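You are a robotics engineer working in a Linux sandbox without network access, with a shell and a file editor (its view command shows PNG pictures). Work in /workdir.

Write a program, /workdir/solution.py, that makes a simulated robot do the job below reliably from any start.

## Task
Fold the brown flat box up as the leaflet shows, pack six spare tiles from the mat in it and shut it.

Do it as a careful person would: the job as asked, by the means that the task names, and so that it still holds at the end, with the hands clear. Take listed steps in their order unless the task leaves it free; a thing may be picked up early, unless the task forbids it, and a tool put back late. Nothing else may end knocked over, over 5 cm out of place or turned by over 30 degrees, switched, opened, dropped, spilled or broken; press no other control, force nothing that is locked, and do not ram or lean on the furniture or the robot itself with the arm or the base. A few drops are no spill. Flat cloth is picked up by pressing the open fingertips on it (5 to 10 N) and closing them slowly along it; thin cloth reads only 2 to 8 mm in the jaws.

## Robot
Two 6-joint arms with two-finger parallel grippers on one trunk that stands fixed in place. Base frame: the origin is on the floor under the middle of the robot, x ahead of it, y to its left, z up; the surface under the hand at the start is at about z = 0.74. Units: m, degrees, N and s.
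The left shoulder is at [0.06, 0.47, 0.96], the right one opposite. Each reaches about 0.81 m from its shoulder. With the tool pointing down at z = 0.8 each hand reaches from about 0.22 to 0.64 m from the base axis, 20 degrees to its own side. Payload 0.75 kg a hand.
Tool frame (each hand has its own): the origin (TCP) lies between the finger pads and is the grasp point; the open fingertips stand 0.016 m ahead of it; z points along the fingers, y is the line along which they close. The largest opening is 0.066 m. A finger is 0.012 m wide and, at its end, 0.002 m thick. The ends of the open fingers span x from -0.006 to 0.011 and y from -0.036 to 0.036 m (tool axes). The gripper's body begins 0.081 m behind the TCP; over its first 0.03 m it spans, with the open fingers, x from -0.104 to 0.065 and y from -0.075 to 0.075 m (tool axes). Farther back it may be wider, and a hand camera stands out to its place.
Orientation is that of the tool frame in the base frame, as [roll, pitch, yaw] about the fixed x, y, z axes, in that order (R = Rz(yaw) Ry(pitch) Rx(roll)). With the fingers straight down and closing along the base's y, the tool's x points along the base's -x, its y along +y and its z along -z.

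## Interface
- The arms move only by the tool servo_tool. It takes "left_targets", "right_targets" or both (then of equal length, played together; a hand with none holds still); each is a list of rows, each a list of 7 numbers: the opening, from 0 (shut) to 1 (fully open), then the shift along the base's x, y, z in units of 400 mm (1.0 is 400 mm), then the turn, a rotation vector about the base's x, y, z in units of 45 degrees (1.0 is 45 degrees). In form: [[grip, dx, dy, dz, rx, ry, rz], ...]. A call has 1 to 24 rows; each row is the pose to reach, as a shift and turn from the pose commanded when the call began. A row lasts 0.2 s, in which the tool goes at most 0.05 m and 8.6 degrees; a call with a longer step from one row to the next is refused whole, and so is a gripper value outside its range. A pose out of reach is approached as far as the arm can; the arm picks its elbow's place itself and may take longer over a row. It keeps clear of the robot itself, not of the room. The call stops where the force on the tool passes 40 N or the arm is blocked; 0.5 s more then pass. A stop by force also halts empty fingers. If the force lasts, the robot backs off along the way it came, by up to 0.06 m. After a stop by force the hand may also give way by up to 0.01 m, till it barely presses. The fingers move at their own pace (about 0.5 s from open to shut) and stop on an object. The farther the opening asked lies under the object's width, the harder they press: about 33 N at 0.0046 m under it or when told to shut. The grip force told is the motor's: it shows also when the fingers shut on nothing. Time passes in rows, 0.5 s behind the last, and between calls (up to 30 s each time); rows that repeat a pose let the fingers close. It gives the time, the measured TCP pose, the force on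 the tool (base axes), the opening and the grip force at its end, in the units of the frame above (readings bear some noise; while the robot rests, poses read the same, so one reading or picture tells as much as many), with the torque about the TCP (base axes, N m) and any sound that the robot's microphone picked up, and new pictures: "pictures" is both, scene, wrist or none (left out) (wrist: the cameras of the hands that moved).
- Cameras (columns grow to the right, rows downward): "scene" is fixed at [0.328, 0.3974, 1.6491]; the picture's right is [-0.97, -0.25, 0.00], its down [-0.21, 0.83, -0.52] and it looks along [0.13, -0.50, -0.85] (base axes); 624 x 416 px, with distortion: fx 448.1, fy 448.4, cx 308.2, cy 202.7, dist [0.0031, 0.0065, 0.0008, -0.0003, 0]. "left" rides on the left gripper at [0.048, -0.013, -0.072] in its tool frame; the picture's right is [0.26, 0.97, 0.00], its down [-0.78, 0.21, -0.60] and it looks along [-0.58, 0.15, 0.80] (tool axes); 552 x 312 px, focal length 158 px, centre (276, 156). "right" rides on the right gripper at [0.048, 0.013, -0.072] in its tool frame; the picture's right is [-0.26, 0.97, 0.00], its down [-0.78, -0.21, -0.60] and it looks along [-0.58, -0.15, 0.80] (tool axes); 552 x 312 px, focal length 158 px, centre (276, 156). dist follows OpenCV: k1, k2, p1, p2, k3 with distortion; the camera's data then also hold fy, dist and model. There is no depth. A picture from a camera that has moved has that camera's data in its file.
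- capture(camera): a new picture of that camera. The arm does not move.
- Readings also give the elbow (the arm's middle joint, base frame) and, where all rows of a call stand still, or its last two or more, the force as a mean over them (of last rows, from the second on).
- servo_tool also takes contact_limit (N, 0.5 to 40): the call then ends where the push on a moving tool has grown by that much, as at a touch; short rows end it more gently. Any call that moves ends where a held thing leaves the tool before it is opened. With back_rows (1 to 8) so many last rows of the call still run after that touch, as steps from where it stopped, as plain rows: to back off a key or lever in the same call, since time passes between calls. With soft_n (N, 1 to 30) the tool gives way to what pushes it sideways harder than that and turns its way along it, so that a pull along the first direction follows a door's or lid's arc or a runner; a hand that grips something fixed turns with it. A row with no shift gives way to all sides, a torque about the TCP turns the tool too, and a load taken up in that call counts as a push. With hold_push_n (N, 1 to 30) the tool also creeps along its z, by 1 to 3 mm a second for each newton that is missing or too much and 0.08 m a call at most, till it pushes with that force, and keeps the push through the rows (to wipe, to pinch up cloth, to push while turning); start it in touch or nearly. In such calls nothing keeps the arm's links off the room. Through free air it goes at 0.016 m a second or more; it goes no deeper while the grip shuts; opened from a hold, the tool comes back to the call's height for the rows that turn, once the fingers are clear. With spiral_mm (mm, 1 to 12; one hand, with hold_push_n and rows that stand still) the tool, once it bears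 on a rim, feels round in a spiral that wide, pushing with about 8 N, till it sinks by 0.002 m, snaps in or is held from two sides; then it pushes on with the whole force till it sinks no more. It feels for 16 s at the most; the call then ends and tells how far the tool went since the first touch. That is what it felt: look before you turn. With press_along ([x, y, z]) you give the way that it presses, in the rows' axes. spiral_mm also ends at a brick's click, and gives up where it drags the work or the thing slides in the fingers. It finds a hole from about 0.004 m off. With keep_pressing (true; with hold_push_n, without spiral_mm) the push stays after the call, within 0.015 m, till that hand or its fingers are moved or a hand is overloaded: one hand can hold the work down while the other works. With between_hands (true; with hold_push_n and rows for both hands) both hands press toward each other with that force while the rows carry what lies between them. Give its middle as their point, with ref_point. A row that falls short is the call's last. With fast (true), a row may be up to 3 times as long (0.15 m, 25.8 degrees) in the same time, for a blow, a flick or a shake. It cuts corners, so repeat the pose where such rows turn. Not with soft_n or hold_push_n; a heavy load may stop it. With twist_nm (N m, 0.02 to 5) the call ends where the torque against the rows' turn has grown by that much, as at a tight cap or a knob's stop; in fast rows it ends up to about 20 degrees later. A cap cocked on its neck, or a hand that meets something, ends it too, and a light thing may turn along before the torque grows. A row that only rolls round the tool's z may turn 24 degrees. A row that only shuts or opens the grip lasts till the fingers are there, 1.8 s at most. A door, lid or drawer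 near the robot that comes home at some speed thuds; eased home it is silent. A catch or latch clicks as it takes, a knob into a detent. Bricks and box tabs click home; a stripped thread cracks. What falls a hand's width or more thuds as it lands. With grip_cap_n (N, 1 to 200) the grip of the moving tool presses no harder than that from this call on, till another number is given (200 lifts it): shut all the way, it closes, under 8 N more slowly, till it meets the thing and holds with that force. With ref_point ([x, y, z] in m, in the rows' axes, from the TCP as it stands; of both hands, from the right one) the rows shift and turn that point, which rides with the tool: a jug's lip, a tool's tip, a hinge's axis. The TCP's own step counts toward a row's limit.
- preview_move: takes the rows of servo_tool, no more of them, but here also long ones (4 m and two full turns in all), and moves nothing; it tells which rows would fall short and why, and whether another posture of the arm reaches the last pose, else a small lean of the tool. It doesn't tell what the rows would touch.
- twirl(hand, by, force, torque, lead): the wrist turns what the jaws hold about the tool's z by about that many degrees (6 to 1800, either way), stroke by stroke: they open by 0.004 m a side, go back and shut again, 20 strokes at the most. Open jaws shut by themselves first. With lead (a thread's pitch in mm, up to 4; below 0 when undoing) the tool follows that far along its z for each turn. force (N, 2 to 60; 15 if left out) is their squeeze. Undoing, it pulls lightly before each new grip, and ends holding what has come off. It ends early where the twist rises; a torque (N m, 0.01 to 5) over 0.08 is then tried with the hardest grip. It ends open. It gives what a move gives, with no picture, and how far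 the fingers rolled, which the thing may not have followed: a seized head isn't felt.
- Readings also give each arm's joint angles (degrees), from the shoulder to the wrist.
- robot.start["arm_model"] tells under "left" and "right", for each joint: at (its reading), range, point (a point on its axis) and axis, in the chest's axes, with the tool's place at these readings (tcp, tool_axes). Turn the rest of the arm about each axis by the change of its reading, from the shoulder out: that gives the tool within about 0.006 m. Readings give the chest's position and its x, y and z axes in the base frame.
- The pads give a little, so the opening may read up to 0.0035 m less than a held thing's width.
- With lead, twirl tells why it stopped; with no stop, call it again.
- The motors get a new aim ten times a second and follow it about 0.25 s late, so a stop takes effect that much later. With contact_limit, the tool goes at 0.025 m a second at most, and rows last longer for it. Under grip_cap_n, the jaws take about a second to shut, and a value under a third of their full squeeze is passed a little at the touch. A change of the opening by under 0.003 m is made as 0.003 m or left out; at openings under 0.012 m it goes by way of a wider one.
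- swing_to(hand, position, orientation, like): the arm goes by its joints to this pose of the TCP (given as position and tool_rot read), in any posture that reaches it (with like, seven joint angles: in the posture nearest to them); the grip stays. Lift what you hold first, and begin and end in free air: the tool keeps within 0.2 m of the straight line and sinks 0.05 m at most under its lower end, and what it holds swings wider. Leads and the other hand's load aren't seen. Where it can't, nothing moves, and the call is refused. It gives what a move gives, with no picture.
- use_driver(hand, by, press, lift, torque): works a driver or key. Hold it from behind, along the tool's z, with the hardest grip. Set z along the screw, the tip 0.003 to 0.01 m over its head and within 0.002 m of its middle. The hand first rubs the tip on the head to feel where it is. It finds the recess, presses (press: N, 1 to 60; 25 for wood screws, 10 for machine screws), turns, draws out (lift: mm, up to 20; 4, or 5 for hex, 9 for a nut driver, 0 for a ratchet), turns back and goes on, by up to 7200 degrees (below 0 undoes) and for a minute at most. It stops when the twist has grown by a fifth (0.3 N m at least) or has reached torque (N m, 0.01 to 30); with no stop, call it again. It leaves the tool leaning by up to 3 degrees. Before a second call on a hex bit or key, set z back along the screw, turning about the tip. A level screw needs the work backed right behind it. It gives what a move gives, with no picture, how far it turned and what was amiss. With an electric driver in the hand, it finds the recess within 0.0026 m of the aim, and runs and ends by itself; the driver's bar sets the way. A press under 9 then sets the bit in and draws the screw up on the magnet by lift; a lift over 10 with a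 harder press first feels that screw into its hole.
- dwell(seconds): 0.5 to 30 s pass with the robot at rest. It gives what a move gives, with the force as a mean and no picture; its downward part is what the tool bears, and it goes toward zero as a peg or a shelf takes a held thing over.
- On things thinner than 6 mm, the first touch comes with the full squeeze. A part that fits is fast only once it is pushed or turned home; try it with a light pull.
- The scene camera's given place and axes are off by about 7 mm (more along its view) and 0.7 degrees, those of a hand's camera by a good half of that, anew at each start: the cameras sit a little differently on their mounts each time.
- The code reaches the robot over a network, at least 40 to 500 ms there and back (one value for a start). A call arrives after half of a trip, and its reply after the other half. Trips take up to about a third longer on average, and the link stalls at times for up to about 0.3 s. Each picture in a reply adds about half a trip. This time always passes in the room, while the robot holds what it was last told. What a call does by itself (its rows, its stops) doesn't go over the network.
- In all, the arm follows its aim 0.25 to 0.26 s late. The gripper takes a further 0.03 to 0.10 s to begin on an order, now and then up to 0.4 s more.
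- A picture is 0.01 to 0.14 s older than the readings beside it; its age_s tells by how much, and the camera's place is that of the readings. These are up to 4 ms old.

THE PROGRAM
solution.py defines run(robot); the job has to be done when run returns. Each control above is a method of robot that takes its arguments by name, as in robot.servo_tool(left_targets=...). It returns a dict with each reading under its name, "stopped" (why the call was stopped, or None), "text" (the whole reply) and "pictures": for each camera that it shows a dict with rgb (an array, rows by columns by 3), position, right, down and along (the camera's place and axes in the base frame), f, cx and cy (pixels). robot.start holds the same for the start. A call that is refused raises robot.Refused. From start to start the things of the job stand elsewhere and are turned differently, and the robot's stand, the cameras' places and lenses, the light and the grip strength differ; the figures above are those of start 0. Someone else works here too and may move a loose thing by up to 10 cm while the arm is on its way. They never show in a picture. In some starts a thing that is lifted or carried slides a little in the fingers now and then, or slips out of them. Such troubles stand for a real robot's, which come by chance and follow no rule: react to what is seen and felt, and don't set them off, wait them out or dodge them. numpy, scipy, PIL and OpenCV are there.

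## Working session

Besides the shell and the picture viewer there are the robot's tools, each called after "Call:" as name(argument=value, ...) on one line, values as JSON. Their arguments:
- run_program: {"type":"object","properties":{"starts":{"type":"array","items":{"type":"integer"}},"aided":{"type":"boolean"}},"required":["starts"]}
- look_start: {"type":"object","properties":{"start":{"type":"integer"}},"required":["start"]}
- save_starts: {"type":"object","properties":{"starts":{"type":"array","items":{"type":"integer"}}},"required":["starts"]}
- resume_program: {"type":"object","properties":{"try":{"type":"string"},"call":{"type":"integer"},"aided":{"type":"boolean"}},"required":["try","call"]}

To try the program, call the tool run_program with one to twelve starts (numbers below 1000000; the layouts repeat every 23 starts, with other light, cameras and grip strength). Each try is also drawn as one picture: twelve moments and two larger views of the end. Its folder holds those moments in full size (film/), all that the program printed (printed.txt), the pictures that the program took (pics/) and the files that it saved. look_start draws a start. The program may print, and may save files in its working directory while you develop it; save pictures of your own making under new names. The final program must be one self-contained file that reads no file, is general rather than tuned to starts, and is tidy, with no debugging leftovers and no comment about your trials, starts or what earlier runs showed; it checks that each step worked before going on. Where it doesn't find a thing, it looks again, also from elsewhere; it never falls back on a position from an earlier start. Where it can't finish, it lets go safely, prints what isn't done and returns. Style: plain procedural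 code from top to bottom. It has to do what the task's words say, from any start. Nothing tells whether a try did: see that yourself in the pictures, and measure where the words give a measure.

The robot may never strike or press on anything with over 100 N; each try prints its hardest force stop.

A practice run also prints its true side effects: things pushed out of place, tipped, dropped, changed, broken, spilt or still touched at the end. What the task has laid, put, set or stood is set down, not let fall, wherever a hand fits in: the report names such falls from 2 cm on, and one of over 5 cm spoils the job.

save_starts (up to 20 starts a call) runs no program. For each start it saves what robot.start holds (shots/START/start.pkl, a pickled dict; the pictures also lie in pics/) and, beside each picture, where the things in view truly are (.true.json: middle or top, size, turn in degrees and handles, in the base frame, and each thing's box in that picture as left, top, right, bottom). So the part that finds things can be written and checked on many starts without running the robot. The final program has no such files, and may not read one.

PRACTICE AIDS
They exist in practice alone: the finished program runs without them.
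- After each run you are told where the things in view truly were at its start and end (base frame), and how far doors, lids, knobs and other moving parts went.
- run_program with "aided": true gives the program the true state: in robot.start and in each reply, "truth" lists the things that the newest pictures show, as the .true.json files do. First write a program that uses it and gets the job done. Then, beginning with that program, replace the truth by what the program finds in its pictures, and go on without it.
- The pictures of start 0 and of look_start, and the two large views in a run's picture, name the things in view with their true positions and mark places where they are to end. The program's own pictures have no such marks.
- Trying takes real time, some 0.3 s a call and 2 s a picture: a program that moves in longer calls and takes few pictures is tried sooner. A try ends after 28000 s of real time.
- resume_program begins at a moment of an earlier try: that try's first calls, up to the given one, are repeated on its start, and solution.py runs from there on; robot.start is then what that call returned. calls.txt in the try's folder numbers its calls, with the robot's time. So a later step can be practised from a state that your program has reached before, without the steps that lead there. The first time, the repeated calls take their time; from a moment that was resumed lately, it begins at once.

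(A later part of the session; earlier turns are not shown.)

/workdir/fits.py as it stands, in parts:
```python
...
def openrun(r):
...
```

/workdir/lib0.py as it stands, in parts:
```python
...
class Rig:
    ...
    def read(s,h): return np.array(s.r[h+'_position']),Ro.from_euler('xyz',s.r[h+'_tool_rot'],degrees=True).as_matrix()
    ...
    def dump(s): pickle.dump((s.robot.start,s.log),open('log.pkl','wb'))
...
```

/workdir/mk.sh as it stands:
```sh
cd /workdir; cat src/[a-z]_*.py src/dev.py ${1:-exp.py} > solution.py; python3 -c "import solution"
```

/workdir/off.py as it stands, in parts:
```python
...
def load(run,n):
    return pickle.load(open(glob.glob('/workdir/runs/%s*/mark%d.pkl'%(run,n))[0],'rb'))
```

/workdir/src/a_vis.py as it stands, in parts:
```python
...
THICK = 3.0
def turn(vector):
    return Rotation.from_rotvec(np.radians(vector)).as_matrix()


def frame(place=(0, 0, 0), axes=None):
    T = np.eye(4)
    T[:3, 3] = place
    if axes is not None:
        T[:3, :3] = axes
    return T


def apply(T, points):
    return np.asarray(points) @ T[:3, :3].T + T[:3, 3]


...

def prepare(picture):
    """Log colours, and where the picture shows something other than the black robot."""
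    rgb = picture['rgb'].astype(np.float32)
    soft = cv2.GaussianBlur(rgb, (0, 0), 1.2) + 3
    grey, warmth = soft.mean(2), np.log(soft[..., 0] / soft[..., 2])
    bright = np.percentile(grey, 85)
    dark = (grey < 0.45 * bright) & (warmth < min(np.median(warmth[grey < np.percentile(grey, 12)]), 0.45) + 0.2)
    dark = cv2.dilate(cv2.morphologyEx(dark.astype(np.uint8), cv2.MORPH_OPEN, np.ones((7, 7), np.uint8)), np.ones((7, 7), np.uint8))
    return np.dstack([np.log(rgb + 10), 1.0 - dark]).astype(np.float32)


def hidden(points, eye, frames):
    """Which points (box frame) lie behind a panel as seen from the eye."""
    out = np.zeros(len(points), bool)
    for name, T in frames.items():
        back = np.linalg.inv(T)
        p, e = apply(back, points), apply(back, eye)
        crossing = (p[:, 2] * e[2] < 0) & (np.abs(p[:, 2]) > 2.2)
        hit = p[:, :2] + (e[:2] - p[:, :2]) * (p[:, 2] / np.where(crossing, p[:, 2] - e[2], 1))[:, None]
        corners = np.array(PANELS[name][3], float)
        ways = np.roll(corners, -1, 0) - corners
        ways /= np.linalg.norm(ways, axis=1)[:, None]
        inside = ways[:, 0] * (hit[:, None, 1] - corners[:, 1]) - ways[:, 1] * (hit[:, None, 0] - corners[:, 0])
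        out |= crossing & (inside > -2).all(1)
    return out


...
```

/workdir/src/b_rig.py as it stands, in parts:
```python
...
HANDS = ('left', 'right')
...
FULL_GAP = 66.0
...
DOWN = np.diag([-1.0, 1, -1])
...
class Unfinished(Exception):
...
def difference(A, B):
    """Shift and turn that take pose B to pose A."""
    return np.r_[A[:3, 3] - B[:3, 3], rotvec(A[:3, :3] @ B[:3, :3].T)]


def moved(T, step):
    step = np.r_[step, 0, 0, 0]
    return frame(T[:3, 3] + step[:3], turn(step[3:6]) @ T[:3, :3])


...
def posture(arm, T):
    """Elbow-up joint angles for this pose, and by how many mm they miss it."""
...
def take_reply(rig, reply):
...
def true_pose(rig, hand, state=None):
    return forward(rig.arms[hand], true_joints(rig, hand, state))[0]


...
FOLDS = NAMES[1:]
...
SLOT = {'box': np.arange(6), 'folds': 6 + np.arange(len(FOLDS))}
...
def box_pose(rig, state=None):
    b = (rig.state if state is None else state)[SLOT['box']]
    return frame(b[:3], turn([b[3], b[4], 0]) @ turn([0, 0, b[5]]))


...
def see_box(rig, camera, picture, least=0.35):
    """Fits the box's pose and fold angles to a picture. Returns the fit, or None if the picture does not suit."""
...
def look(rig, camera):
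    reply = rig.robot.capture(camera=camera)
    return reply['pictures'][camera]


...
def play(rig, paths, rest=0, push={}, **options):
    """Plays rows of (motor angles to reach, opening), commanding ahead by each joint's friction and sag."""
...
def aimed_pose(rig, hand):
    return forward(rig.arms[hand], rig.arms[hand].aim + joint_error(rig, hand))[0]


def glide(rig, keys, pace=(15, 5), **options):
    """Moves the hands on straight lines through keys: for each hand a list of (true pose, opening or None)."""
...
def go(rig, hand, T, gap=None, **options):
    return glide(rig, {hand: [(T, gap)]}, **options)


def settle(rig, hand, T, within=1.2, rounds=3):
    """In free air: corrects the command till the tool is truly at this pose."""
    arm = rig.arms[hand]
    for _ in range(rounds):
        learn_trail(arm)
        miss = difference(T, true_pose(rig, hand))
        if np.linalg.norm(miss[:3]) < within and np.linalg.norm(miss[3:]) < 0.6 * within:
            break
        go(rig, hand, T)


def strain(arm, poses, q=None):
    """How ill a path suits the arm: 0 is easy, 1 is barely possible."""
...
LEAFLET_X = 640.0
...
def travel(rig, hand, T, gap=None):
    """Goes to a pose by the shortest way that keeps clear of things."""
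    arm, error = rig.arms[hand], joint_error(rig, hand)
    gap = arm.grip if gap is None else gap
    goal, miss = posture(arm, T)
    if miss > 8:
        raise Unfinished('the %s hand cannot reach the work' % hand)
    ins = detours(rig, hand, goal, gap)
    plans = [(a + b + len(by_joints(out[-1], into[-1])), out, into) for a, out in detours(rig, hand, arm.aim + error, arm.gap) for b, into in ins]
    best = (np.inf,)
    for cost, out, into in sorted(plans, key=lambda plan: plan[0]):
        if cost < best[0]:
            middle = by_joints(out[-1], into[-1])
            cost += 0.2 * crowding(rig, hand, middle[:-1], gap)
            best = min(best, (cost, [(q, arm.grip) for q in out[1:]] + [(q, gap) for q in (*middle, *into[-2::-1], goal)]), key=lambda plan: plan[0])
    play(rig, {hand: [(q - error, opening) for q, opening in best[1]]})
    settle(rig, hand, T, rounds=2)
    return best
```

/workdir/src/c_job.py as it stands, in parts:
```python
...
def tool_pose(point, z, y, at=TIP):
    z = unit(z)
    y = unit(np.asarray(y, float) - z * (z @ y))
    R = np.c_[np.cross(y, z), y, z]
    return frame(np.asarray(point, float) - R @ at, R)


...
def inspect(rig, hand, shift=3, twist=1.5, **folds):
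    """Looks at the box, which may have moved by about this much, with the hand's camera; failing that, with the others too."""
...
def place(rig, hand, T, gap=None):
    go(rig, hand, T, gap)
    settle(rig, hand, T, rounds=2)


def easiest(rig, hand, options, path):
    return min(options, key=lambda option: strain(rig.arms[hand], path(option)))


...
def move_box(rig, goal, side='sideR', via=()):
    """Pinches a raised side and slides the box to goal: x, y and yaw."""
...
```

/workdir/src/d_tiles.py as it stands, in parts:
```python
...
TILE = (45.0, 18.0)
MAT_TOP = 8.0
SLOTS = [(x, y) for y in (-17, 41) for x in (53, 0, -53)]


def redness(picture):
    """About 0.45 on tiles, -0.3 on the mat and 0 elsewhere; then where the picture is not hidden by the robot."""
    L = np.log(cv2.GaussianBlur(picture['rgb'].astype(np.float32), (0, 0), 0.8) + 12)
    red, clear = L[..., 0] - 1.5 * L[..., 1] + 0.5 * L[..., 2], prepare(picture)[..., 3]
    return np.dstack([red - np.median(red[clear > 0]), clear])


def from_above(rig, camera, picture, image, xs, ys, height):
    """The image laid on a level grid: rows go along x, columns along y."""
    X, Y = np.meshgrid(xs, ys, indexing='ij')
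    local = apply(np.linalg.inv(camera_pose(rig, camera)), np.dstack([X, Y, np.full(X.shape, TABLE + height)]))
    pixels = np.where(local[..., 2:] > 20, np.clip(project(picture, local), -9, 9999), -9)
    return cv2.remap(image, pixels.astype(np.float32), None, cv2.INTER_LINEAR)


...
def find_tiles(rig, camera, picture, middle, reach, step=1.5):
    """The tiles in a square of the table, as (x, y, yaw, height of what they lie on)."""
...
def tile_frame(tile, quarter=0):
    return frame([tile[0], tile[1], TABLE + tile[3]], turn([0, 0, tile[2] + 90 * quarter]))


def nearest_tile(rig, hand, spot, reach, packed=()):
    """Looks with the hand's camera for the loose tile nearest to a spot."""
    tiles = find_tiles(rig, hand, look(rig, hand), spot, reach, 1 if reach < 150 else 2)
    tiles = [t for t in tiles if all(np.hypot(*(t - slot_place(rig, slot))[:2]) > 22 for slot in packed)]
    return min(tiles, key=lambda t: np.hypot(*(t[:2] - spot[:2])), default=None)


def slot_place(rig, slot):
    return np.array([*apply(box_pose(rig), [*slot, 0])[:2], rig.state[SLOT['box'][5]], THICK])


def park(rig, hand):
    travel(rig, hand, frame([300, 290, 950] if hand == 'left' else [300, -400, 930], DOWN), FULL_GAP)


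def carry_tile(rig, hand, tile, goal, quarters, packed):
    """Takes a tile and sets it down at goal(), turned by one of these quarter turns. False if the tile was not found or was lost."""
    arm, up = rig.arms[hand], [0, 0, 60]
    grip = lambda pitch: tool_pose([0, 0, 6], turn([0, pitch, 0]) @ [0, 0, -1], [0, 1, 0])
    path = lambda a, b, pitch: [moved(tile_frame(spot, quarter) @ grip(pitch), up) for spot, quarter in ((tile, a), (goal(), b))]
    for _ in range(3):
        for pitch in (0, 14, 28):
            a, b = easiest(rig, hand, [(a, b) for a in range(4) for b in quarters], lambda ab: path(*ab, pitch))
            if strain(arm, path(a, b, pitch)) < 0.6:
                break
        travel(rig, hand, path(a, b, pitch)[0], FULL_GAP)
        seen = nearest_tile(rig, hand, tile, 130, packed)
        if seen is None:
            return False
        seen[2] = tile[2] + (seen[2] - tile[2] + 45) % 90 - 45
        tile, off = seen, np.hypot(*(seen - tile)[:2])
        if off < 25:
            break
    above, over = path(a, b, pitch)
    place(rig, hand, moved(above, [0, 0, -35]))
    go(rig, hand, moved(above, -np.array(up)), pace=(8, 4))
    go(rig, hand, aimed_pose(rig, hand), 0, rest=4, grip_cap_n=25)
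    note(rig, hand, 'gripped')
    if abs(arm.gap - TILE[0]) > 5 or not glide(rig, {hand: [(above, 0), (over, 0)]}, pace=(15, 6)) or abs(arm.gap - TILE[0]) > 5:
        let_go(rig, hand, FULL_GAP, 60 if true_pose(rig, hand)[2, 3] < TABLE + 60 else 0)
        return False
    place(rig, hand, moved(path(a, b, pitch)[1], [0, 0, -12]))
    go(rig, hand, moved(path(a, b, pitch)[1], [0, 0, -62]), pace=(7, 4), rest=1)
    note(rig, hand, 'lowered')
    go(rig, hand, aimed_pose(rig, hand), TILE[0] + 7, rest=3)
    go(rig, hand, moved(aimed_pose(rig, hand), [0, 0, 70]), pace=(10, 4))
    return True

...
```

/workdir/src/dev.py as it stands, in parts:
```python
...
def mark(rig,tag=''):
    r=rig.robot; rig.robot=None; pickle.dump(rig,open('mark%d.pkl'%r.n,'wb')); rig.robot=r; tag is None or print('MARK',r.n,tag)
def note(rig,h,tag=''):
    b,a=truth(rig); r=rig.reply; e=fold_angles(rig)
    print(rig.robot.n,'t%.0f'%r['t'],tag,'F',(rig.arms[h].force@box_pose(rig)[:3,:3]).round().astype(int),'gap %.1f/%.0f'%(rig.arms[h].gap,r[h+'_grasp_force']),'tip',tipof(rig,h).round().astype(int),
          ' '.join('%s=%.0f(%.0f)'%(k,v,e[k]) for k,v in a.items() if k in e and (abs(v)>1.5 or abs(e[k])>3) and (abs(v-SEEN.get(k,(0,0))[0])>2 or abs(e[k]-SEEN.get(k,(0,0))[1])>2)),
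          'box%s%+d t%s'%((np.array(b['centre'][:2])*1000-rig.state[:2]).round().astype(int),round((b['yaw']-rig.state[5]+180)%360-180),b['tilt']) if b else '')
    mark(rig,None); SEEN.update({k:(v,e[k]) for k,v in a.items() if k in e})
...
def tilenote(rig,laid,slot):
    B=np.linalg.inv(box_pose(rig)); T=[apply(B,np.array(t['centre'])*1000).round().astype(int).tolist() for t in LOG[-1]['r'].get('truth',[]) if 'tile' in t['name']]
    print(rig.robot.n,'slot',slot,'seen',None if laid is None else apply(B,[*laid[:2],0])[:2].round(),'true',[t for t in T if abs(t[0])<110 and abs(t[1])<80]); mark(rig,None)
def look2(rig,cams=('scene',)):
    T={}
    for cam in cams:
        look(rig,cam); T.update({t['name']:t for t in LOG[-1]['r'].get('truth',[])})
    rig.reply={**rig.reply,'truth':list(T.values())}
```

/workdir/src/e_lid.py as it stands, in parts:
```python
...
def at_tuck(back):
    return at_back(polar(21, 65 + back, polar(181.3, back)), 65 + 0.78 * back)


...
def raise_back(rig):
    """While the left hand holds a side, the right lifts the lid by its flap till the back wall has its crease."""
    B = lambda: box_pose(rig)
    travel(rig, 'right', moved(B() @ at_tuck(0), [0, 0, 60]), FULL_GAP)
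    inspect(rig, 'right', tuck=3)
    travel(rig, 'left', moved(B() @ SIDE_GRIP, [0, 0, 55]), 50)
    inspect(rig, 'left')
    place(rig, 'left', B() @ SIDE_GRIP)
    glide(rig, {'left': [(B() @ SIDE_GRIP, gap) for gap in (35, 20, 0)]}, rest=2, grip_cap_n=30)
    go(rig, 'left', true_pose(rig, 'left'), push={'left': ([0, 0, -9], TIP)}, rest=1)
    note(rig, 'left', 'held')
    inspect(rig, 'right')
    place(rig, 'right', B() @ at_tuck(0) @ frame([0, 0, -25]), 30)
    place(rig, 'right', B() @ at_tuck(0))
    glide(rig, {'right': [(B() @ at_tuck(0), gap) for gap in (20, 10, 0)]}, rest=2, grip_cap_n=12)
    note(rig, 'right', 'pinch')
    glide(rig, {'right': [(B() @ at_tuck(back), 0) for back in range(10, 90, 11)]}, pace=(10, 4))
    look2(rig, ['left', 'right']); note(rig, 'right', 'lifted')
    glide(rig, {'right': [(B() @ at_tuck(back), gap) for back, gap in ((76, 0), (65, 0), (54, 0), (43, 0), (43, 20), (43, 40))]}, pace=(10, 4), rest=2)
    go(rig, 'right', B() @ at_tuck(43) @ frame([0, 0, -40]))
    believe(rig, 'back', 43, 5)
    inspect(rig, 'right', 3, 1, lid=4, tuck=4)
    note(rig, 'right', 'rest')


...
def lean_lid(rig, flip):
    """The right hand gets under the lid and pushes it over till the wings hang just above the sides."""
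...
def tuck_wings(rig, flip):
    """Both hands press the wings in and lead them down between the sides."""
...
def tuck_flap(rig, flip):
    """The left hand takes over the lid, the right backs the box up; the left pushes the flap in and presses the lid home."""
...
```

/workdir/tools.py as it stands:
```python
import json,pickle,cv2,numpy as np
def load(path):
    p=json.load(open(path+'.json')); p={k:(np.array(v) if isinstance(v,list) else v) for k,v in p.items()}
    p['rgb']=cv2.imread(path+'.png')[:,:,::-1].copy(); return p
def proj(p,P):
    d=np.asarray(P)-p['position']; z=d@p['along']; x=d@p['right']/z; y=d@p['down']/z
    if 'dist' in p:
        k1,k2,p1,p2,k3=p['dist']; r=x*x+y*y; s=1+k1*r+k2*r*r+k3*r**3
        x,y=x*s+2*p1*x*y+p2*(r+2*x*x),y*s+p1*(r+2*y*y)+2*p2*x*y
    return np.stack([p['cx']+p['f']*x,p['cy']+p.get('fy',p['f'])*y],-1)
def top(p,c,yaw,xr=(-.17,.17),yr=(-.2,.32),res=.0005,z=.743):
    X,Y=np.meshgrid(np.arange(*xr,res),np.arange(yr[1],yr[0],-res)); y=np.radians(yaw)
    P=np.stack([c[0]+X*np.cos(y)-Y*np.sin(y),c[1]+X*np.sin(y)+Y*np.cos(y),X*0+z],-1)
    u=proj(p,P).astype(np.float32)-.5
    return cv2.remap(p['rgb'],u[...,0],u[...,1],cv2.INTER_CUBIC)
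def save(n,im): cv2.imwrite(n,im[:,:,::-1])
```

View /workdir/v/a.png

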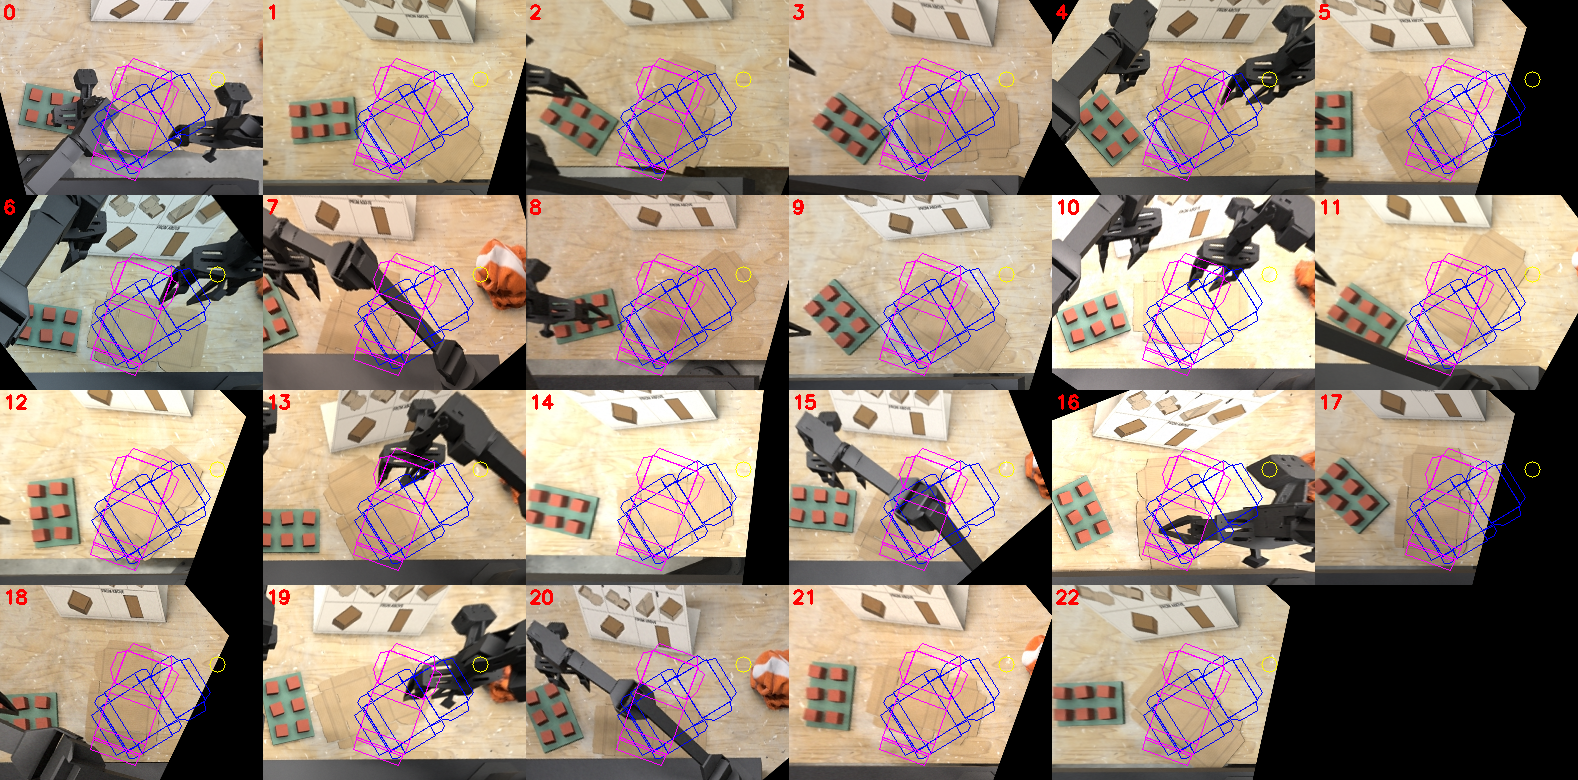

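```bash
cd /workdir; python3 - <<'EOF'
s=open('src/a_vis.py').read()
old=s[s.index('def prepare('):s.index('def hidden(')]
new='''def clear_of_robot(picture):
    """Where the picture shows something other than the black robot."""
    soft = cv2.GaussianBlur(picture['rgb'].astype(np.float32), (0, 0), 1.2) + 3
    grey, warmth = soft.mean(2), np.log(soft[..., 0] / soft[..., 2])
    dark = (grey < 0.45 * np.percentile(grey, 85)) & (warmth < min(np.median(warmth[grey < np.percentile(grey, 12)]), 0.45) + 0.2)
    block = np.ones((7, 7), np.uint8)
    return cv2.dilate(cv2.morphologyEx(dark.astype(np.uint8), cv2.MORPH_OPEN, block), block) == 0


def redness(picture):
    """About 0.45 on tiles, -0.3 on the mat and 0 elsewhere; then where the picture is clear of the robot."""
    L = np.log(cv2.GaussianBlur(picture['rgb'].astype(np.float32), (0, 0), 0.8) + 12)
    red, clear = L[..., 0] - 1.5 * L[..., 1] + 0.5 * L[..., 2], clear_of_robot(picture)
    return np.dstack([red - np.median(red[clear]), clear]).astype(np.float32)


def prepare(picture):
    """Log colours, then where neither the robot nor a tile is in the way."""
    red = redness(picture)
    tiles = cv2.morphologyEx((red[..., 0] > 0.25).astype(np.uint8), cv2.MORPH_OPEN, np.ones((3, 3), np.uint8))
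    return np.dstack([np.log(picture['rgb'] + 10.0), red[..., 1] * (cv2.dilate(tiles, np.ones((7, 7), np.uint8)) == 0)]).astype(np.float32)


'''
open('src/a_vis.py','w').write(s.replace(old,new))
s=open('src/d_tiles.py').read()
s=s.replace(s[s.index('def redness('):s.index('def from_above(')],'')
s=s.replace("SLOTS = [(x, y) for y in (-17, 41) for x in (53, 0, -53)]",'''# Places in the box: x, y, and whether the fingers close along the box's x there.
SLOTS = [(54, 40, 1), (-54, 40, 1), (0, 42, 0), (58, -18, 0), (0, -18, 0), (-58, -18, 0)]
LOOKOUTS = [('left', 370, 260), ('left', 500, 190), ('left', 400, 40), ('right', 400, -120), ('right', 520, -260), ('right', 310, -280), ('left', 290, 180)]''')
s=s[:s.index('def nearest_tile(')]+'''def slot_place(rig, slot):
    return np.array([*apply(box_pose(rig), [*slot[:2], 0])[:2], rig.state[SLOT['box'][5]], THICK])


def nearest_tile(rig, hand, spot, reach, packed=()):
    """Looks with the hand's camera for the loose tile nearest to a spot."""
    tiles = find_tiles(rig, hand, look(rig, hand), spot, reach, 1 if reach < 150 else 2)
    tiles = [t for t in tiles if t[0] < LEAFLET_X and all(np.hypot(*(t - slot_place(rig, slot))[:2]) > 22 for slot in packed)]
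    return min(tiles, key=lambda t: np.hypot(*(t[:2] - spot[:2])), default=None)


def park(rig, hand):
    travel(rig, hand, frame([370, 260, 1000] if hand == 'left' else [300, -400, 950], DOWN), FULL_GAP)


def search_tile(rig, near, packed):
    for hand, x, y in LOOKOUTS:
        if (hand, x, y) != LOOKOUTS[0]:
            park(rig, HANDS[hand == 'left'])
        travel(rig, hand, frame([x, y, 1000], DOWN), FULL_GAP)
        tile = nearest_tile(rig, hand, near, 440, packed)
        if tile is not None:
            return tile
    raise Unfinished('only %d tiles are in the box, and no other is in sight' % len(packed))


def ferry_spot(rig):
    """A bare spot of the table in front of the box that both hands reach."""
    travel(rig, 'left', frame([370, 20, 1000], DOWN), FULL_GAP)
    picture, xs, ys = look(rig, 'left'), np.arange(240, 480, 4.0), np.arange(-200, 100, 4.0)
    top = from_above(rig, 'left', picture, redness(picture), xs, ys, 0)
    room = 4 * cv2.distanceTransform((np.abs(top[..., 0] * top[..., 1]) < 0.15).astype(np.uint8), cv2.DIST_L2, 5)
    X, Y = np.meshgrid(xs, ys, indexing='ij')
    ahead = -74 - apply(np.linalg.inv(box_pose(rig)), np.dstack([X, Y, X]))[..., 1]
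    best = np.argmax(np.minimum(np.minimum(room, ahead - 15), 55) - 0.1 * np.hypot(X - 360, Y + 40))
    return np.array([X.flat[best], Y.flat[best], rig.state[SLOT['box'][5]], 0])


def carry_tile(rig, hand, tile, goal, quarters, packed):
    """Takes a tile and sets it down at goal(), turned by one of these quarter turns. False if the tile was not found or was lost."""
    arm = rig.arms[hand]
    hold = lambda spot, quarter, pitch, z: moved(tile_frame(spot, quarter) @ tool_pose([0, 0, 6], turn([0, pitch, 0]) @ [0, 0, -1], [0, 1, 0]), [0, 0, z])
    path = lambda a, b, pitch: [hold(tile, a, pitch, 60), hold(goal(), b, pitch, 60)]
    for _ in range(4):
        for pitch in (0, 14, -14, 28, -28):
            a, b = easiest(rig, hand, [(a, b) for a in range(4) for b in quarters], lambda ab: path(*ab, pitch))
            if strain(arm, path(a, b, pitch)) < 0.6:
                break
        travel(rig, hand, hold(tile, a, pitch, 60), FULL_GAP)
        seen = nearest_tile(rig, hand, tile, 130, packed)
        if seen is None:
            return False
        seen[2] = tile[2] + (seen[2] - tile[2] + 45) % 90 - 45
        tile, off = seen, np.hypot(*(seen - tile)[:2])
        if off < 25:
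            break
    place(rig, hand, hold(tile, a, pitch, 25))
    go(rig, hand, hold(tile, a, pitch, 0), pace=(8, 4))
    go(rig, hand, aimed_pose(rig, hand), 0, rest=4, grip_cap_n=25)
    note(rig, hand, 'gripped')
    height = 58 if hand == 'right' else 40
    holds = lambda: abs(arm.gap - TILE[0]) < 5
    rig.carrying = True
    arrived = (holds() and glide(rig, {hand: [(hold(tile, a, pitch, height - tile[3]), 0), (hold(goal(), b, pitch, height - goal()[3]), 0)]}, pace=(15, 6))
               and holds() and place(rig, hand, hold(goal(), b, pitch, 24)) and holds())
    rig.carrying = False
    if holds():
        below = aimed_pose(rig, hand)[2, 3] - hold(goal(), b, pitch, -2)[2, 3]
        go(rig, hand, hold(goal(), b, pitch, -2) if arrived else moved(aimed_pose(rig, hand), [0, 0, -below]), pace=(7, 4), rest=1)
        note(rig, hand, 'lowered')
    go(rig, hand, aimed_pose(rig, hand), TILE[0] + 7, rest=3)
    go(rig, hand, moved(aimed_pose(rig, hand), [0, 0, 70]), pace=(10, 4))
    return arrived


def pack_tiles(rig):
    """The left hand brings each tile from the mat to where the right hand reaches it; the right hand lays it in the box."""
    park(rig, 'right')
    packed, ferry = [], ferry_spot(rig)
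    print('ferry', ferry)
    for _ in range(16):
        slot = next(slot for slot in SLOTS if slot not in packed)
        tile = search_tile(rig, ferry, packed)
        if np.hypot(*(tile[:2] - rig.arms['right'].points[1][:2])) > 570:
            if true_pose(rig, 'right')[1, 3] > -300:
                park(rig, 'right')
            if not carry_tile(rig, 'left', tile, lambda: ferry, (1, 3), packed):
                continue
            tile = ferry
        park(rig, 'left')
        if carry_tile(rig, 'right', tile, lambda: slot_place(rig, slot), (slot[2], slot[2] + 2), packed):
            inspect(rig, 'right')
            laid = nearest_tile(rig, 'right', slot_place(rig, slot), 40, packed)
            tilenote(rig, laid, slot)
            if laid is not None and np.hypot(*(laid - slot_place(rig, slot))[:2]) < 10:
                packed.append(slot)
        if len(packed) == len(SLOTS):
            return
    raise Unfinished('only %d tiles are in the box' % len(packed))
'''
open('src/d_tiles.py','w').write(s)
s=open('src/c_job.py').read()
s=s.replace('''    go(rig, hand, T, gap)
    settle(rig, hand, T, rounds=2)
''','''    return go(rig, hand, T, gap) and settle(rig, hand, T, rounds=2)
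''')
open('src/c_job.py','w').write(s)
s=open('src/b_rig.py').read()
s=s.replace('''            break
        go(rig, hand, T)
''','''            break
        if not go(rig, hand, T):
            return False
    return True
''')
s=s.replace('''    play(rig, {hand: [(q - error, opening) for q, opening in best[1]]})
    settle(rig, hand, T, rounds=2)
    return best
''','''    return play(rig, {hand: [(q - error, opening) for q, opening in best[1]]}) and settle(rig, hand, T, rounds=2)
''')
s=s.replace('''    goal, miss = posture(arm, T)
    if miss > 8:
        raise Unfinished('the %s hand cannot reach the work' % hand)
    ins =''','''    if np.abs(difference(T, aimed_pose(rig, hand))).max() < 6:
        return go(rig, hand, T, gap) if gap != arm.grip else True
    goal, miss = posture(arm, T)
    if miss > 8:
        raise Unfinished('the %s hand cannot reach the work' % hand)
    ins =''')
open('src/b_rig.py','w').write(s)
s=open('src/e_lid.py').read()
s=s.replace("for back in range(10, 90, 11)]","for back in range(10, 80, 11)]").replace("((76, 0), (65, 0), (54, 0), (43, 0), (43, 20), (43, 40))","((63, 0), (50, 0), (37, 0), (37, 20), (37, 40))").replace("at_tuck(43)","at_tuck(37)").replace("'back', 43, 5","'back', 37, 5").replace("65 + 0.78 * back","65 + 0.85 * back")
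open('src/e_lid.py','w').write(s)
EOF
cat > exp.py <<'EOF'
RESUME=('070',557)
def experiment(rig):
    move_box(rig,(390,-215,214))
    pack_tiles(rig); park(rig,'left'); move_box(rig,(352,-168,222)); mark(rig,'packed')
    raise_back(rig); lean_lid(rig,-1); tuck_wings(rig,-1); tuck_flap(rig,-1)
    take_reply(rig,rig.robot.dwell(seconds=20)); look2(rig,('left','right')); note(rig,'left','later')
EOF
sh mk.sh
```

```text
(no output)
```

Call:
resume_program(try="070_start12", call=557, aided=true)

```text
start 12: the program ran to its end; ended at 1763 s after 384 calls; force stops 1, the hardest at 46 N; side effects: none; picture: runs/071_start12/film.png
truly, at the start (base frame, m): brown flat box middle [0.406, -0.203, 0.741], turned -130.0 degrees; spare tile middle [0.325, 0.159, 0.757], turned -80.0 degrees; brown flat box inside top [0.408, -0.204, 0.743], turned -130.0 degrees; spare tile middle [0.494, 0.175, 0.757], turned -87.0 degrees; spare tile middle [0.333, 0.075, 0.757], turned -90.0 degrees; spare tile middle [0.418, 0.083, 0.757], turned -77.0 degrees; spare tile middle [0.41, 0.167, 0.757], turned -82.0 degrees; spare tile middle [0.502, 0.092, 0.757], turned -89.0 degrees; brown flat box front wall middle [0.333, -0.141, 0.741], turned to -0.0 degrees (shut 90.0, open 0.0); mat middle [0.414, 0.125, 0.744], turned -84.0 degrees; brown flat box wall top middle [0.314, -0.125, 0.741], turned to -0.0 degrees (shut 90.0, open 0.0); brown flat box inner wall middle [0.295, -0.11, 0.741], turned to 0.0 degrees (shut 90.0, open 0.0); brown flat box right front ear middle [0.252, -0.234, 0.741], turned to -0.0 degrees (shut 90.0, open 0.0); brown flat box left front ear middle [0.41, -0.046, 0.741], turned to -0.0 degrees (shut 90.0, open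 0.0); brown flat box right side middle [0.327, -0.297, 0.741], turned to 0.0 degrees (shut 90.0, open 0.0); brown flat box left side middle [0.485, -0.109, 0.741], turned to 0.0 degrees (shut 90.0, open 0.0)
truly, at the end (base frame, m): brown flat box inside top [0.342, -0.17, 0.743], turned -139.0 degrees; brown flat box wall top middle [0.294, -0.116, 0.785], turned to 89.5 degrees (shut 90.0, open 0.0); brown flat box front wall middle [0.292, -0.113, 0.763], turned to 89.3 degrees (shut 90.0, open 0.0); brown flat box inner wall middle [0.297, -0.119, 0.763], turned to 89.5 degrees (shut 90.0, open 0.0); brown flat box back wall middle [0.39, -0.225, 0.763], turned to 90.0 degrees (shut 90.0, open 0.0); brown flat box lid middle [0.344, -0.173, 0.781], turned to 92.7 degrees (shut 90.0, open 0.0); brown flat box right lid wing middle [0.27, -0.236, 0.765], turned to 87.4 degrees (shut 90.0, open 0.0); brown flat box right side middle [0.265, -0.236, 0.763], turned to 89.4 degrees (shut 90.0, open 0.0); brown flat box left side middle [0.417, -0.102, 0.763], turned to 89.4 degrees (shut 90.0, open 0.0); mat middle [0.414, 0.125, 0.744], turned -84.0 degrees
truly, parts that move: brown flat box front wall turns from 90 (shut) to 0 (open) degrees: -0 at the start, -0 to 89.3 on the way, 89.3 at the end; brown flat box wall top turns from 90 (shut) to 0 (open) degrees: -0 at the start, -0 to 89.6 on the way, 89.5 at the end; brown flat box inner wall turns from 90 (shut) to 0 (open) degrees: 0 at the start, 0 to 90.2 on the way, 89.5 at the end; brown flat box right front ear turns from 90 (shut) to 0 (open) degrees: -0 at the start, -0 to 89.5 on the way, 89.5 at the end; brown flat box left front ear turns from 90 (shut) to 0 (open) degrees: -0 at the start, -0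 to 89.5 on the way, 89.5 at the end; brown flat box right side turns from 90 (shut) to 0 (open) degrees: 0 at the start, 0 to 90.4 on the way, 89.4 at the end; brown flat box left side turns from 90 (shut) to 0 (open) degrees: 0 at the start, 0 to 89.6 on the way, 89.4 at the end; brown flat box right back ear turns from 90 (shut) to 0 (open) degrees: 83.8 at the start, 83.7 to 90.1 on the way, 89.6 at the end
gap 1.8/33 tip [-99 -23  28] tuck=67(66) box[ 1 -6]+0 t0
857 t1611 pinch F [1 1 0] gap 2.1/15 tip [  0 266  21]  box[ 2 -3]+0 t0
861 t1618 lifted F [7 2 1] gap 2.4/14 tip [ -1 106 193] tuck=52(66) fearL=90(90) lid=12(0) bearL=88(83) box[ 1 -3]+0 t0
864 t1625 rest F [ 0  1 -3] gap 40.2/0 tip [ -1 206 168] tuck=60(64) bearL=83(83) box[1 1]+0 t0
874 t1648 leaned F [-3  2  0] gap 66.0/0 tip [ 97   6 118] sideR=90(91) lid=37(39) box[1 2]-1 t0
   miss {'left': array([12.1, -3.2,  3.1]), 'right': array([-3.5,  0.3,  1.1])}
   miss {'left': array([ 9.3, -1.9,  3.5]), 'right': array([-1.6,  0.1,  0.7])}
   miss {'left': array([ 3.2, -0.4,  2.6]), 'right': array([-0.4,  0.2,  0.1])}
   miss {'left': array([0.5, 0.3, 1.8]), 'right': array([ 0.4,  0.1, -0.4])}
885 t1669 wings in F [-8  4  0] gap 0.0/26 tip [-97  -5 105] wingL=128(42) wingR=85(45) bearR=90(84) bearL=90(83) box[-1  3]+0 t0
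888 t1673 e33 F [-4 -3 -1] gap 0.0/25 tip [-93 -21  78] wingL=118(42) wingR=90(45) lid=53(39) tuck=57(64) box[2 3]-1 t0
892 t1678 e19 F [ 0  4 -3] gap 0.0/26 tip [-131  -21   89] wingR=87(87) wingL=87(87) lid=67(69) box[1 2]-2 t0
901 t1695 left on F [-4 -8  1] gap 31.2/0 tip [  1 -56  82] tuck=69(61) lid=70(69) box[ 7 -1]-1 t0
907 t1704 backstop F [-2  5 -2] gap 66.0/0 tip [ 0 84 32] tuck=76(61) back=91(90) box[6 0]-1 t0
   miss {'left': array([-1.2,  2.2,  0.5])}
   miss {'left': array([-1.2,  0.6,  1. ])}
911 t1708 e20 F [ -3 -10   1] gap 31.2/0 tip [  1 -48  77] tuck=97(61) box[6 1]-1 t0
   miss {'left': array([-1.2, -2.8, -3. ])}
   miss {'left': array([-0.5, -0.1,  2.3])}
   miss {'left': array([0.3, 2.1, 2.4])}
   miss {'left': array([0.4, 1.7, 1.4])}
   miss {'left': array([0.3, 0.6, 0.9])}
918 t1716 e15 F [-3 -9  1] gap 30.0/2 tip [  0 -49  67] tuck=101(61) lid=75(69) box[5 1]-1 t0
   miss {'left': array([ 0.2, -2.7, -4.8])}
   miss {'left': array([ 0.2, -1. ,  2.8])}
   miss {'left': array([0.5, 0.9, 2.1])}
   miss {'left': array([0.5, 1.4, 1.9])}
   miss {'left': array([0.5, 1.3, 0.2])}
925 t1724 e10 F [-3 -6  1] gap 29.7/1 tip [ -1 -52  59] tuck=96(61) lid=80(69) box[5 2]-1 t0
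928 t1727 shifted F [3 8 0] gap 46.8/1 tip [  0 -68  54]  box[4 3]-1 t0
931 t1732 pressed F [-1 -5 11] gap 46.5/0 tip [ -1 -76  29] tuck=88(61) lid=93(69) box[4 3]-1 t0
935 t1737 released F [ 3  6 -2] gap 46.5/0 tip [ -1 -95 104]  box[4 3]-1 t0
938 t1740 clear F [ 2  5 -2] gap 46.5/0 tip [  0 -97 105]  box[4 3]-1 t0
941 t1762 later F [ 1  1 -2] gap 46.5/0 tip [  0 -98 110]  box[4 3]-1 t0
MARK 941 end
```

```bash
cd /workdir; grep -v "miss\|gripped\|lowered" runs/071_start12/printed.txt | head -22 | cut -c1-260
```

```text
566 t1054 moved F [ 1  0 -2] gap 61.8/0 tip [99  0 72] sideR=89(96) bearR=84(84) rim=89(90) inner=90(90) front=89(90) bearL=83(83) wingR=46(46) box[ 1 -1]-1 t0
ferry [ 360.   -40.  -145.2    0. ]
610 slot (54, 40, 1) seen [55. 39.] true [[56, 40, 12]]
643 slot (-54, 40, 1) seen [-51.  41.] true [[55, 40, 12], [-51, 42, 12]]
681 slot (0, 42, 0) seen [ 3. 39.] true [[56, 41, 12], [-50, 42, 12], [4, 42, 12]]
719 slot (58, -18, 0) seen [ 59. -20.] true [[55, 41, 12], [-51, 42, 12], [2, 42, 12], [59, -17, 12]]
755 slot (0, -18, 0) seen [  6. -19.] true [[60, 41, 12], [-46, 41, 12], [7, 42, 12], [66, -16, 12], [9, -17, 12]]
818 slot (-58, -18, 0) seen [-58. -18.] true [[60, 42, 12], [-46, 42, 12], [7, 43, 12], [8, -16, 12], [-56, -15, 12]]
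  call 824 stopped in row 1 (right hand): the force on the tool passed its limit at 46 N (the readings are from after the stop); the commanded pose is now the measured one
828 t1554 moved F [ 0  0 -3] gap 62.1/0 tip [108 -10  68] sideR=90(91) box[-1 -4]+1 t0
837 t1570 moved F [ 1  0 -3] gap 62.1/0 tip [101  -3  71] sideR=90(88) box[-3 -7]+1 t0
MARK 837 packed
851 t1601 held F [ 0  2 16] gap 1.8/33 tip [-99 -23  28] tuck=67(66) box[ 1 -6]+0 t0
857 t1611 pinch F [1 1 0] gap 2.1/15 tip [  0 266  21]  box[ 2 -3]+0 t0
861 t1618 lifted F [7 2 1] gap 2.4/14 tip [ -1 106 193] tuck=52(66) fearL=90(90) lid=12(0) bearL=88(83) box[ 1 -3]+0 t0
864 t1625 rest F [ 0  1 -3] gap 40.2/0 tip [ -1 206 168] tuck=60(64) bearL=83(83) box[1 1]+0 t0
874 t1648 leaned F [-3  2  0] gap 66.0/0 tip [ 97   6 118] sideR=90(91) lid=37(39) box[1 2]-1 t0
885 t1669 wings in F [-8  4  0] gap 0.0/26 tip [-97  -5 105] wingL=128(42) wingR=85(45) bearR=90(84) bearL=90(83) box[-1  3]+0 t0
888 t1673 e33 F [-4 -3 -1] gap 0.0/25 tip [-93 -21  78] wingL=118(42) wingR=90(45) lid=53(39) tuck=57(64) box[2 3]-1 t0
892 t1678 e19 F [ 0  4 -3] gap 0.0/26 tip [-131  -21   89] wingR=87(87) wingL=87(87) lid=67(69) box[1 2]-2 t0
901 t1695 left on F [-4 -8  1] gap 31.2/0 tip [  1 -56  82] tuck=69(61) lid=70(69) box[ 7 -1]-1 t0
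907 t1704 backstop F [-2  5 -2] gap 66.0/0 tip [ 0 84 32] tuck=76(61) back=91(90) box[6 0]-1 t0
```

View /workdir/runs/071_start12/film.png

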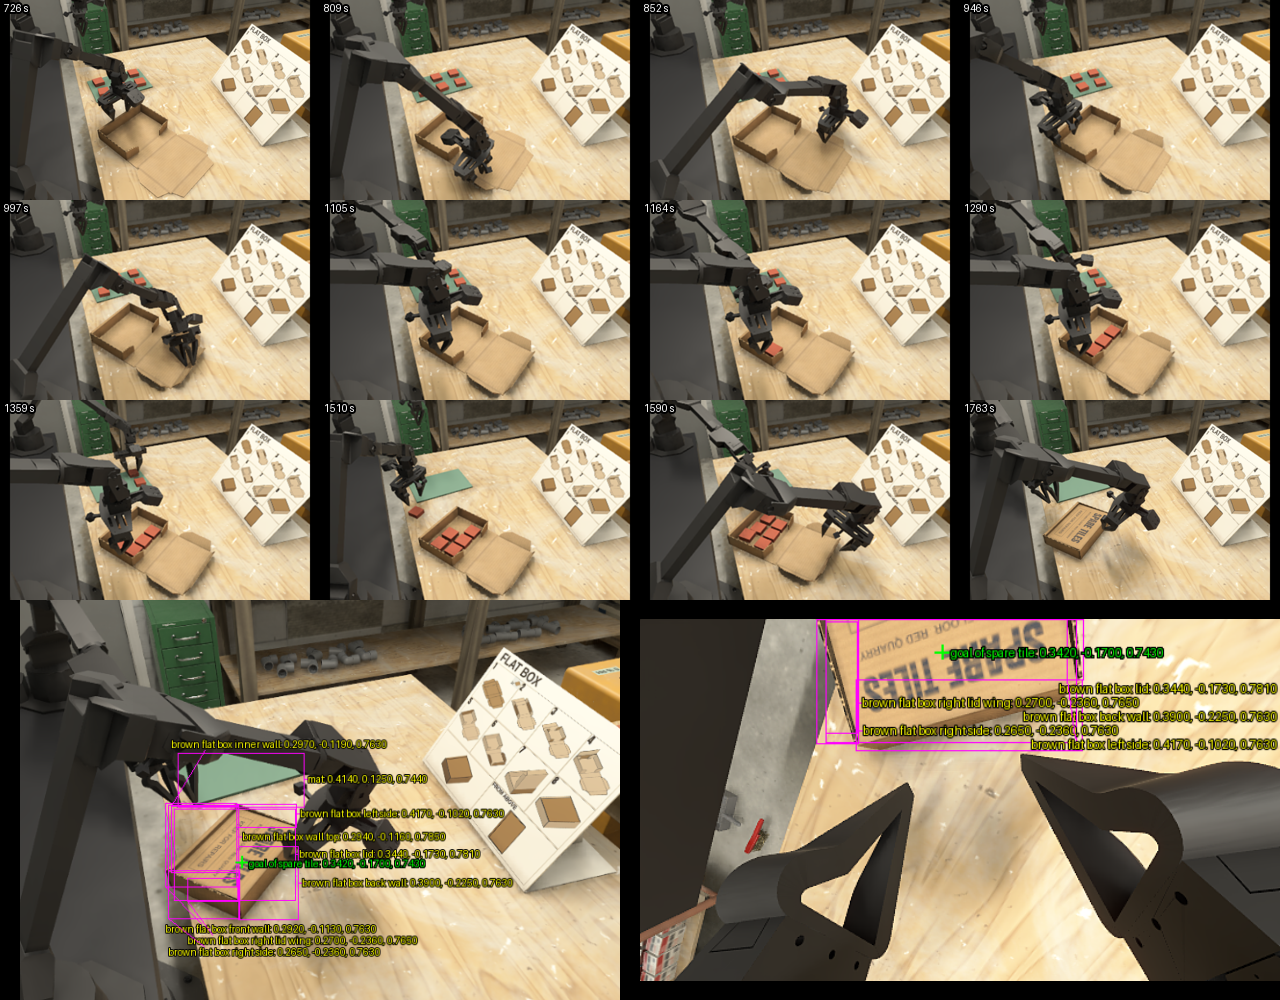

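```bash
cd /workdir; cp -r src src_bak_071; cat dbg.py; cat > bench.py <<'EOF'
# offline replay of logged box fits: python3 bench.py [build]
import sys,glob,pickle,copy,time
from dbg import *
from fits import openrun
def build(runs):
    S=[]
    for r in runs:
        try: rig,L=openrun(r)
        except Exception as e: print(r,e); continue
        for e in L:
            if 'after' in e and e.get('truth') and 'left_position' in e['prev']:
                cam,p=next(iter(e['r']['pictures'].items()))
                take_reply(rig,e['prev']); g=copy.copy(rig); g.robot=None; g=copy.deepcopy(g); g.reply=None
                g.state=e['state'].copy(); g.cov=e['cov'].astype(float)
                S.append(dict(run=r,n=e['n'],cam=cam,p=p,rig=g,truth=e['truth']))
    return S
def errors(s,rig):
    b,a=s['truth']; out={}
    if b: out['xy']=np.linalg.norm(np.array(b['centre'][:2])*1000-rig.state[:2]); out['yaw']=(b['yaw']-rig.state[5]+180)%360-180
    for k,v in a.items():
        if k in SLOT: out[k]=v-rig.state[SLOT[k]]
    return out
if __name__=='__main__':
    S=build([int(a) for a in sys.argv[2:]]); pickle.dump(S,open(sys.argv[1],'wb')); print(len(S))
EOF
python3 bench.py set1.pkl 53 54 55 56 57 58 60 61 62 65 68 70 71; grep -h FIX runs/05[3-9]*/printed.txt runs/06*/printed.txt runs/07*/printed.txt | tr '\n' ';'
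```

```text
from solution import *
from tools import load,save
def draw(p,view,angles={},sc=1,col=(0,0,255),im=None):
    if im is None: im=cv2.resize(p['rgb'],None,fx=sc,fy=sc,interpolation=cv2.INTER_CUBIC)
    F=panel_frames(angles); eye=np.linalg.inv(view)[:3,3]
    for n,T in F.items():
        c=np.array(PANELS[n][3],float); z=1.5*np.sign(apply(np.linalg.inv(T),eye)[2])
        for a,b in zip(c,np.roll(c,-1,0)):
            P=np.linspace(a,b,max(2,int(np.linalg.norm(b-a)/4))); P=apply(T,np.c_[P,np.full(len(P),z)]); L=apply(view,P)
            for u in project(p,L[(L[:,2]>15)&~hidden(P,eye,F)]):
                if np.abs(u).max()<3000: cv2.circle(im,tuple(np.int32(np.rint((u+.5)*sc-.5))),0 if sc==1 else 1,col,-1)
    return im
def grid(o,n=3,name='v/a.png'):
    o=list(o)
    while len(o)%n: o.append(o[0]*0)
    save(name,np.vstack([np.hstack(o[i:i+n]) for i in range(0,len(o),n)]))
def boxT(c,yaw): return frame([c[0]*1000,c[1]*1000,740],turn([0,0,yaw]))
   FIX 23 sideR 0 49;   FIX 41 sideR 0 48;   FIX 71 sideR 72 80;   FIX 118 sideL 4 28;   FIX 137 sideL 23 31;   FIX 151 sideL 70 95;   FIX box 151;   FIX 226 fearR -2 90;   FIX 240 fearR -2 90;   FIX 254 fearR -2 90;   FIX 43 sideR 76 84;   FIX 128 sideL 74 91;   FIX box 128;   FIX 145 sideL 80 90;   FIX box 145;   FIX 251 rim 0 67;   FIX 271 rim 0 64;   FIX 290 rim 0 63;   FIX 309 rim 0 63;   FIX 329 rim 0 62;   FIX 349 rim 0 63;   FIX 370 rim 0 63;   FIX 335 rim 27 18;   FIX 335 sideR 65 83;   FIX 340 inner 1 10;   FIX 340 rim 26 38;   FIX 340 front 48 68;   FIX 366 rim 90 75;   FIX 366 inner 22 38;   FIX 366 sideR 91 83;   FIX 366 sideL 91 83;   FIX box 557;   FIX 708 lid 8 38;   FIX box 708;   FIX 730 tuck 8 40;   FIX box 730;   FIX 736 tuck -4 7;   FIX 736 back 75 88;   FIX box 736;   FIX 738 back 53 90;   FIX 738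 lid 41 71;   FIX box 738;   FIX 565 sideR 89 97;   FIX 595 lid 16 38;   FIX box 595;Traceback (most recent call last):
  File "/workdir/bench.py", line 24, in <module>
    S=build([int(a) for a in sys.argv[2:]]); pickle.dump(S,open(sys.argv[1],'wb')); print(len(S))
  File "/workdir/bench.py", line 13, in build
    take_reply(rig,e['prev']); g=copy.copy(rig); g.robot=None; g=copy.deepcopy(g); g.reply=None
    ~~~~~~~~~~^^^^^^^^^^^^^^^
  File "/workdir/solution.py", line 350, in take_reply
    rig.clicks += str(reply.get('heard')).count('click')
    ^^^^^^^^^^
AttributeError: 'types.SimpleNamespace' object has no attribute 'clicks'
```

```bash
cd /workdir; sed -i "s/        for e in L:\n            if 'after'/XX/; s/^        for e in L:$/        rig.clicks=0; rig.carrying=False\n        for e in L:/" bench.py; python3 bench.py set1.pkl 53 54 55 56 57 58 60 61 62 65 68 70 71; cat > b1.py <<'EOF'
from bench import *
S=pickle.load(open(sys.argv[1],'rb')); rows=[]
t=time.time()
for s in S:
    rig=copy.deepcopy(s['rig']); e0=errors(s,rig); loose=[k for k in FOLDS if rig.cov[SLOT[k],SLOT[k]]>.05]
    f=see_box(rig,s['cam'],s['p'],0); e=errors(s,rig)
    bad={k:round(v) for k,v in e.items() if abs(v)>dict(xy=11,yaw=3).get(k,6) and (k in loose or k in('xy','yaw'))}
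    q=f['quality'] if f else 0
    rows.append((q,bool(bad)))
    if bad or q<.5: print(s['run'],s['n'],s['cam'],'q %.2f'%q,f and f['used'],'prior',{k:round(e0[k]) for k in bad},'->',bad)
print(time.time()-t,len(S)); R=np.array(rows); print(np.percentile(R[R[:,1]==0,0],[1,5,25,50,75])*100)
EOF
python3 b1.py set1.pkl
```

```text
189
53 23 right q 0.53 85 prior {'sideR': -44} -> {'sideR': -48}
53 41 right q 0.53 88 prior {'sideR': -44} -> {'sideR': -50}
53 71 right q 0.66 71 prior {'sideR': -20} -> {'sideR': -7}
53 118 right q 0.50 46 prior {'sideL': -37} -> {'sideL': -24}
53 137 right q 0.74 48 prior {'sideL': -25} -> {'sideL': -7}
53 151 right q 0.66 35 prior {'xy': 15, 'sideL': -22} -> {'xy': 19, 'sideL': -24}
53 226 right q 0.61 186 prior {'fearR': -86} -> {'fearR': -92}
53 240 right q 0.61 183 prior {'fearR': -86} -> {'fearR': -92}
53 254 right q 0.63 182 prior {'fearR': -86} -> {'fearR': -92}
54 43 right q 0.60 81 prior {'sideR': -9} -> {'sideR': -8}
54 108 right q 0.76 47 prior {'sideL': -25} -> {'sideL': -7}
54 128 right q 0.69 41 prior {'xy': 13, 'sideL': -18} -> {'xy': 15, 'sideL': -17}
54 145 right q 0.83 29 prior {'xy': 13, 'sideL': -12} -> {'xy': 12, 'sideL': -10}
54 251 right q 0.62 76 prior {'rim': -49} -> {'rim': -66}
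54 271 right q 0.61 88 prior {'rim': -49} -> {'rim': -66}
54 290 right q 0.62 85 prior {'inner': -2, 'rim': -48} -> {'inner': -6, 'rim': -63}
54 309 right q 0.61 81 prior {'inner': -3, 'rim': -49} -> {'inner': -7, 'rim': -62}
54 329 right q 0.63 78 prior {'inner': -3, 'rim': -48} -> {'inner': -7, 'rim': -62}
54 349 right q 0.62 79 prior {'inner': -3, 'rim': -48} -> {'inner': -7, 'rim': -63}
54 370 right q 0.64 86 prior {'inner': -3, 'rim': -48} -> {'inner': -7, 'rim': -62}
55 267 right q 0.67 102 prior {'inner': 7} -> {'inner': 7}
55 335 left q 0.70 39 prior {'inner': -8, 'rim': -9, 'sideR': -17} -> {'inner': -7, 'rim': 10, 'sideR': -17}
56 340 left q 0.71 46 prior {'inner': -8, 'rim': -10, 'front': 2} -> {'inner': -9, 'rim': -15, 'front': -20}
56 366 right q 0.52 65 prior {'rim': 5, 'inner': -38, 'sideR': 9, 'sideL': 8} -> {'rim': 18, 'inner': -18, 'sideR': 8, 'sideL': 8}
61 708 left q 0.31 97 prior {'xy': 49, 'lid': -30} -> {'xy': 57, 'lid': -33}
68 738 left q 0.47 24 prior {'xy': 40, 'yaw': 14, 'back': -37, 'lid': -29} -> {'xy': 43, 'yaw': 16, 'back': -36, 'lid': -29}
70 565 right q 0.56 85 prior {'sideR': -5} -> {'sideR': -7}
70 595 left q 0.13 95 prior {'xy': 126, 'yaw': -40, 'lid': -22} -> {'xy': 133, 'yaw': -37, 'lid': -22}
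71 566 right q 0.64 85 prior {'sideR': -5} -> {'sideR': -7}
23.142345428466797 189
[55.7 60.5 66.6 69.1 72.8]
```

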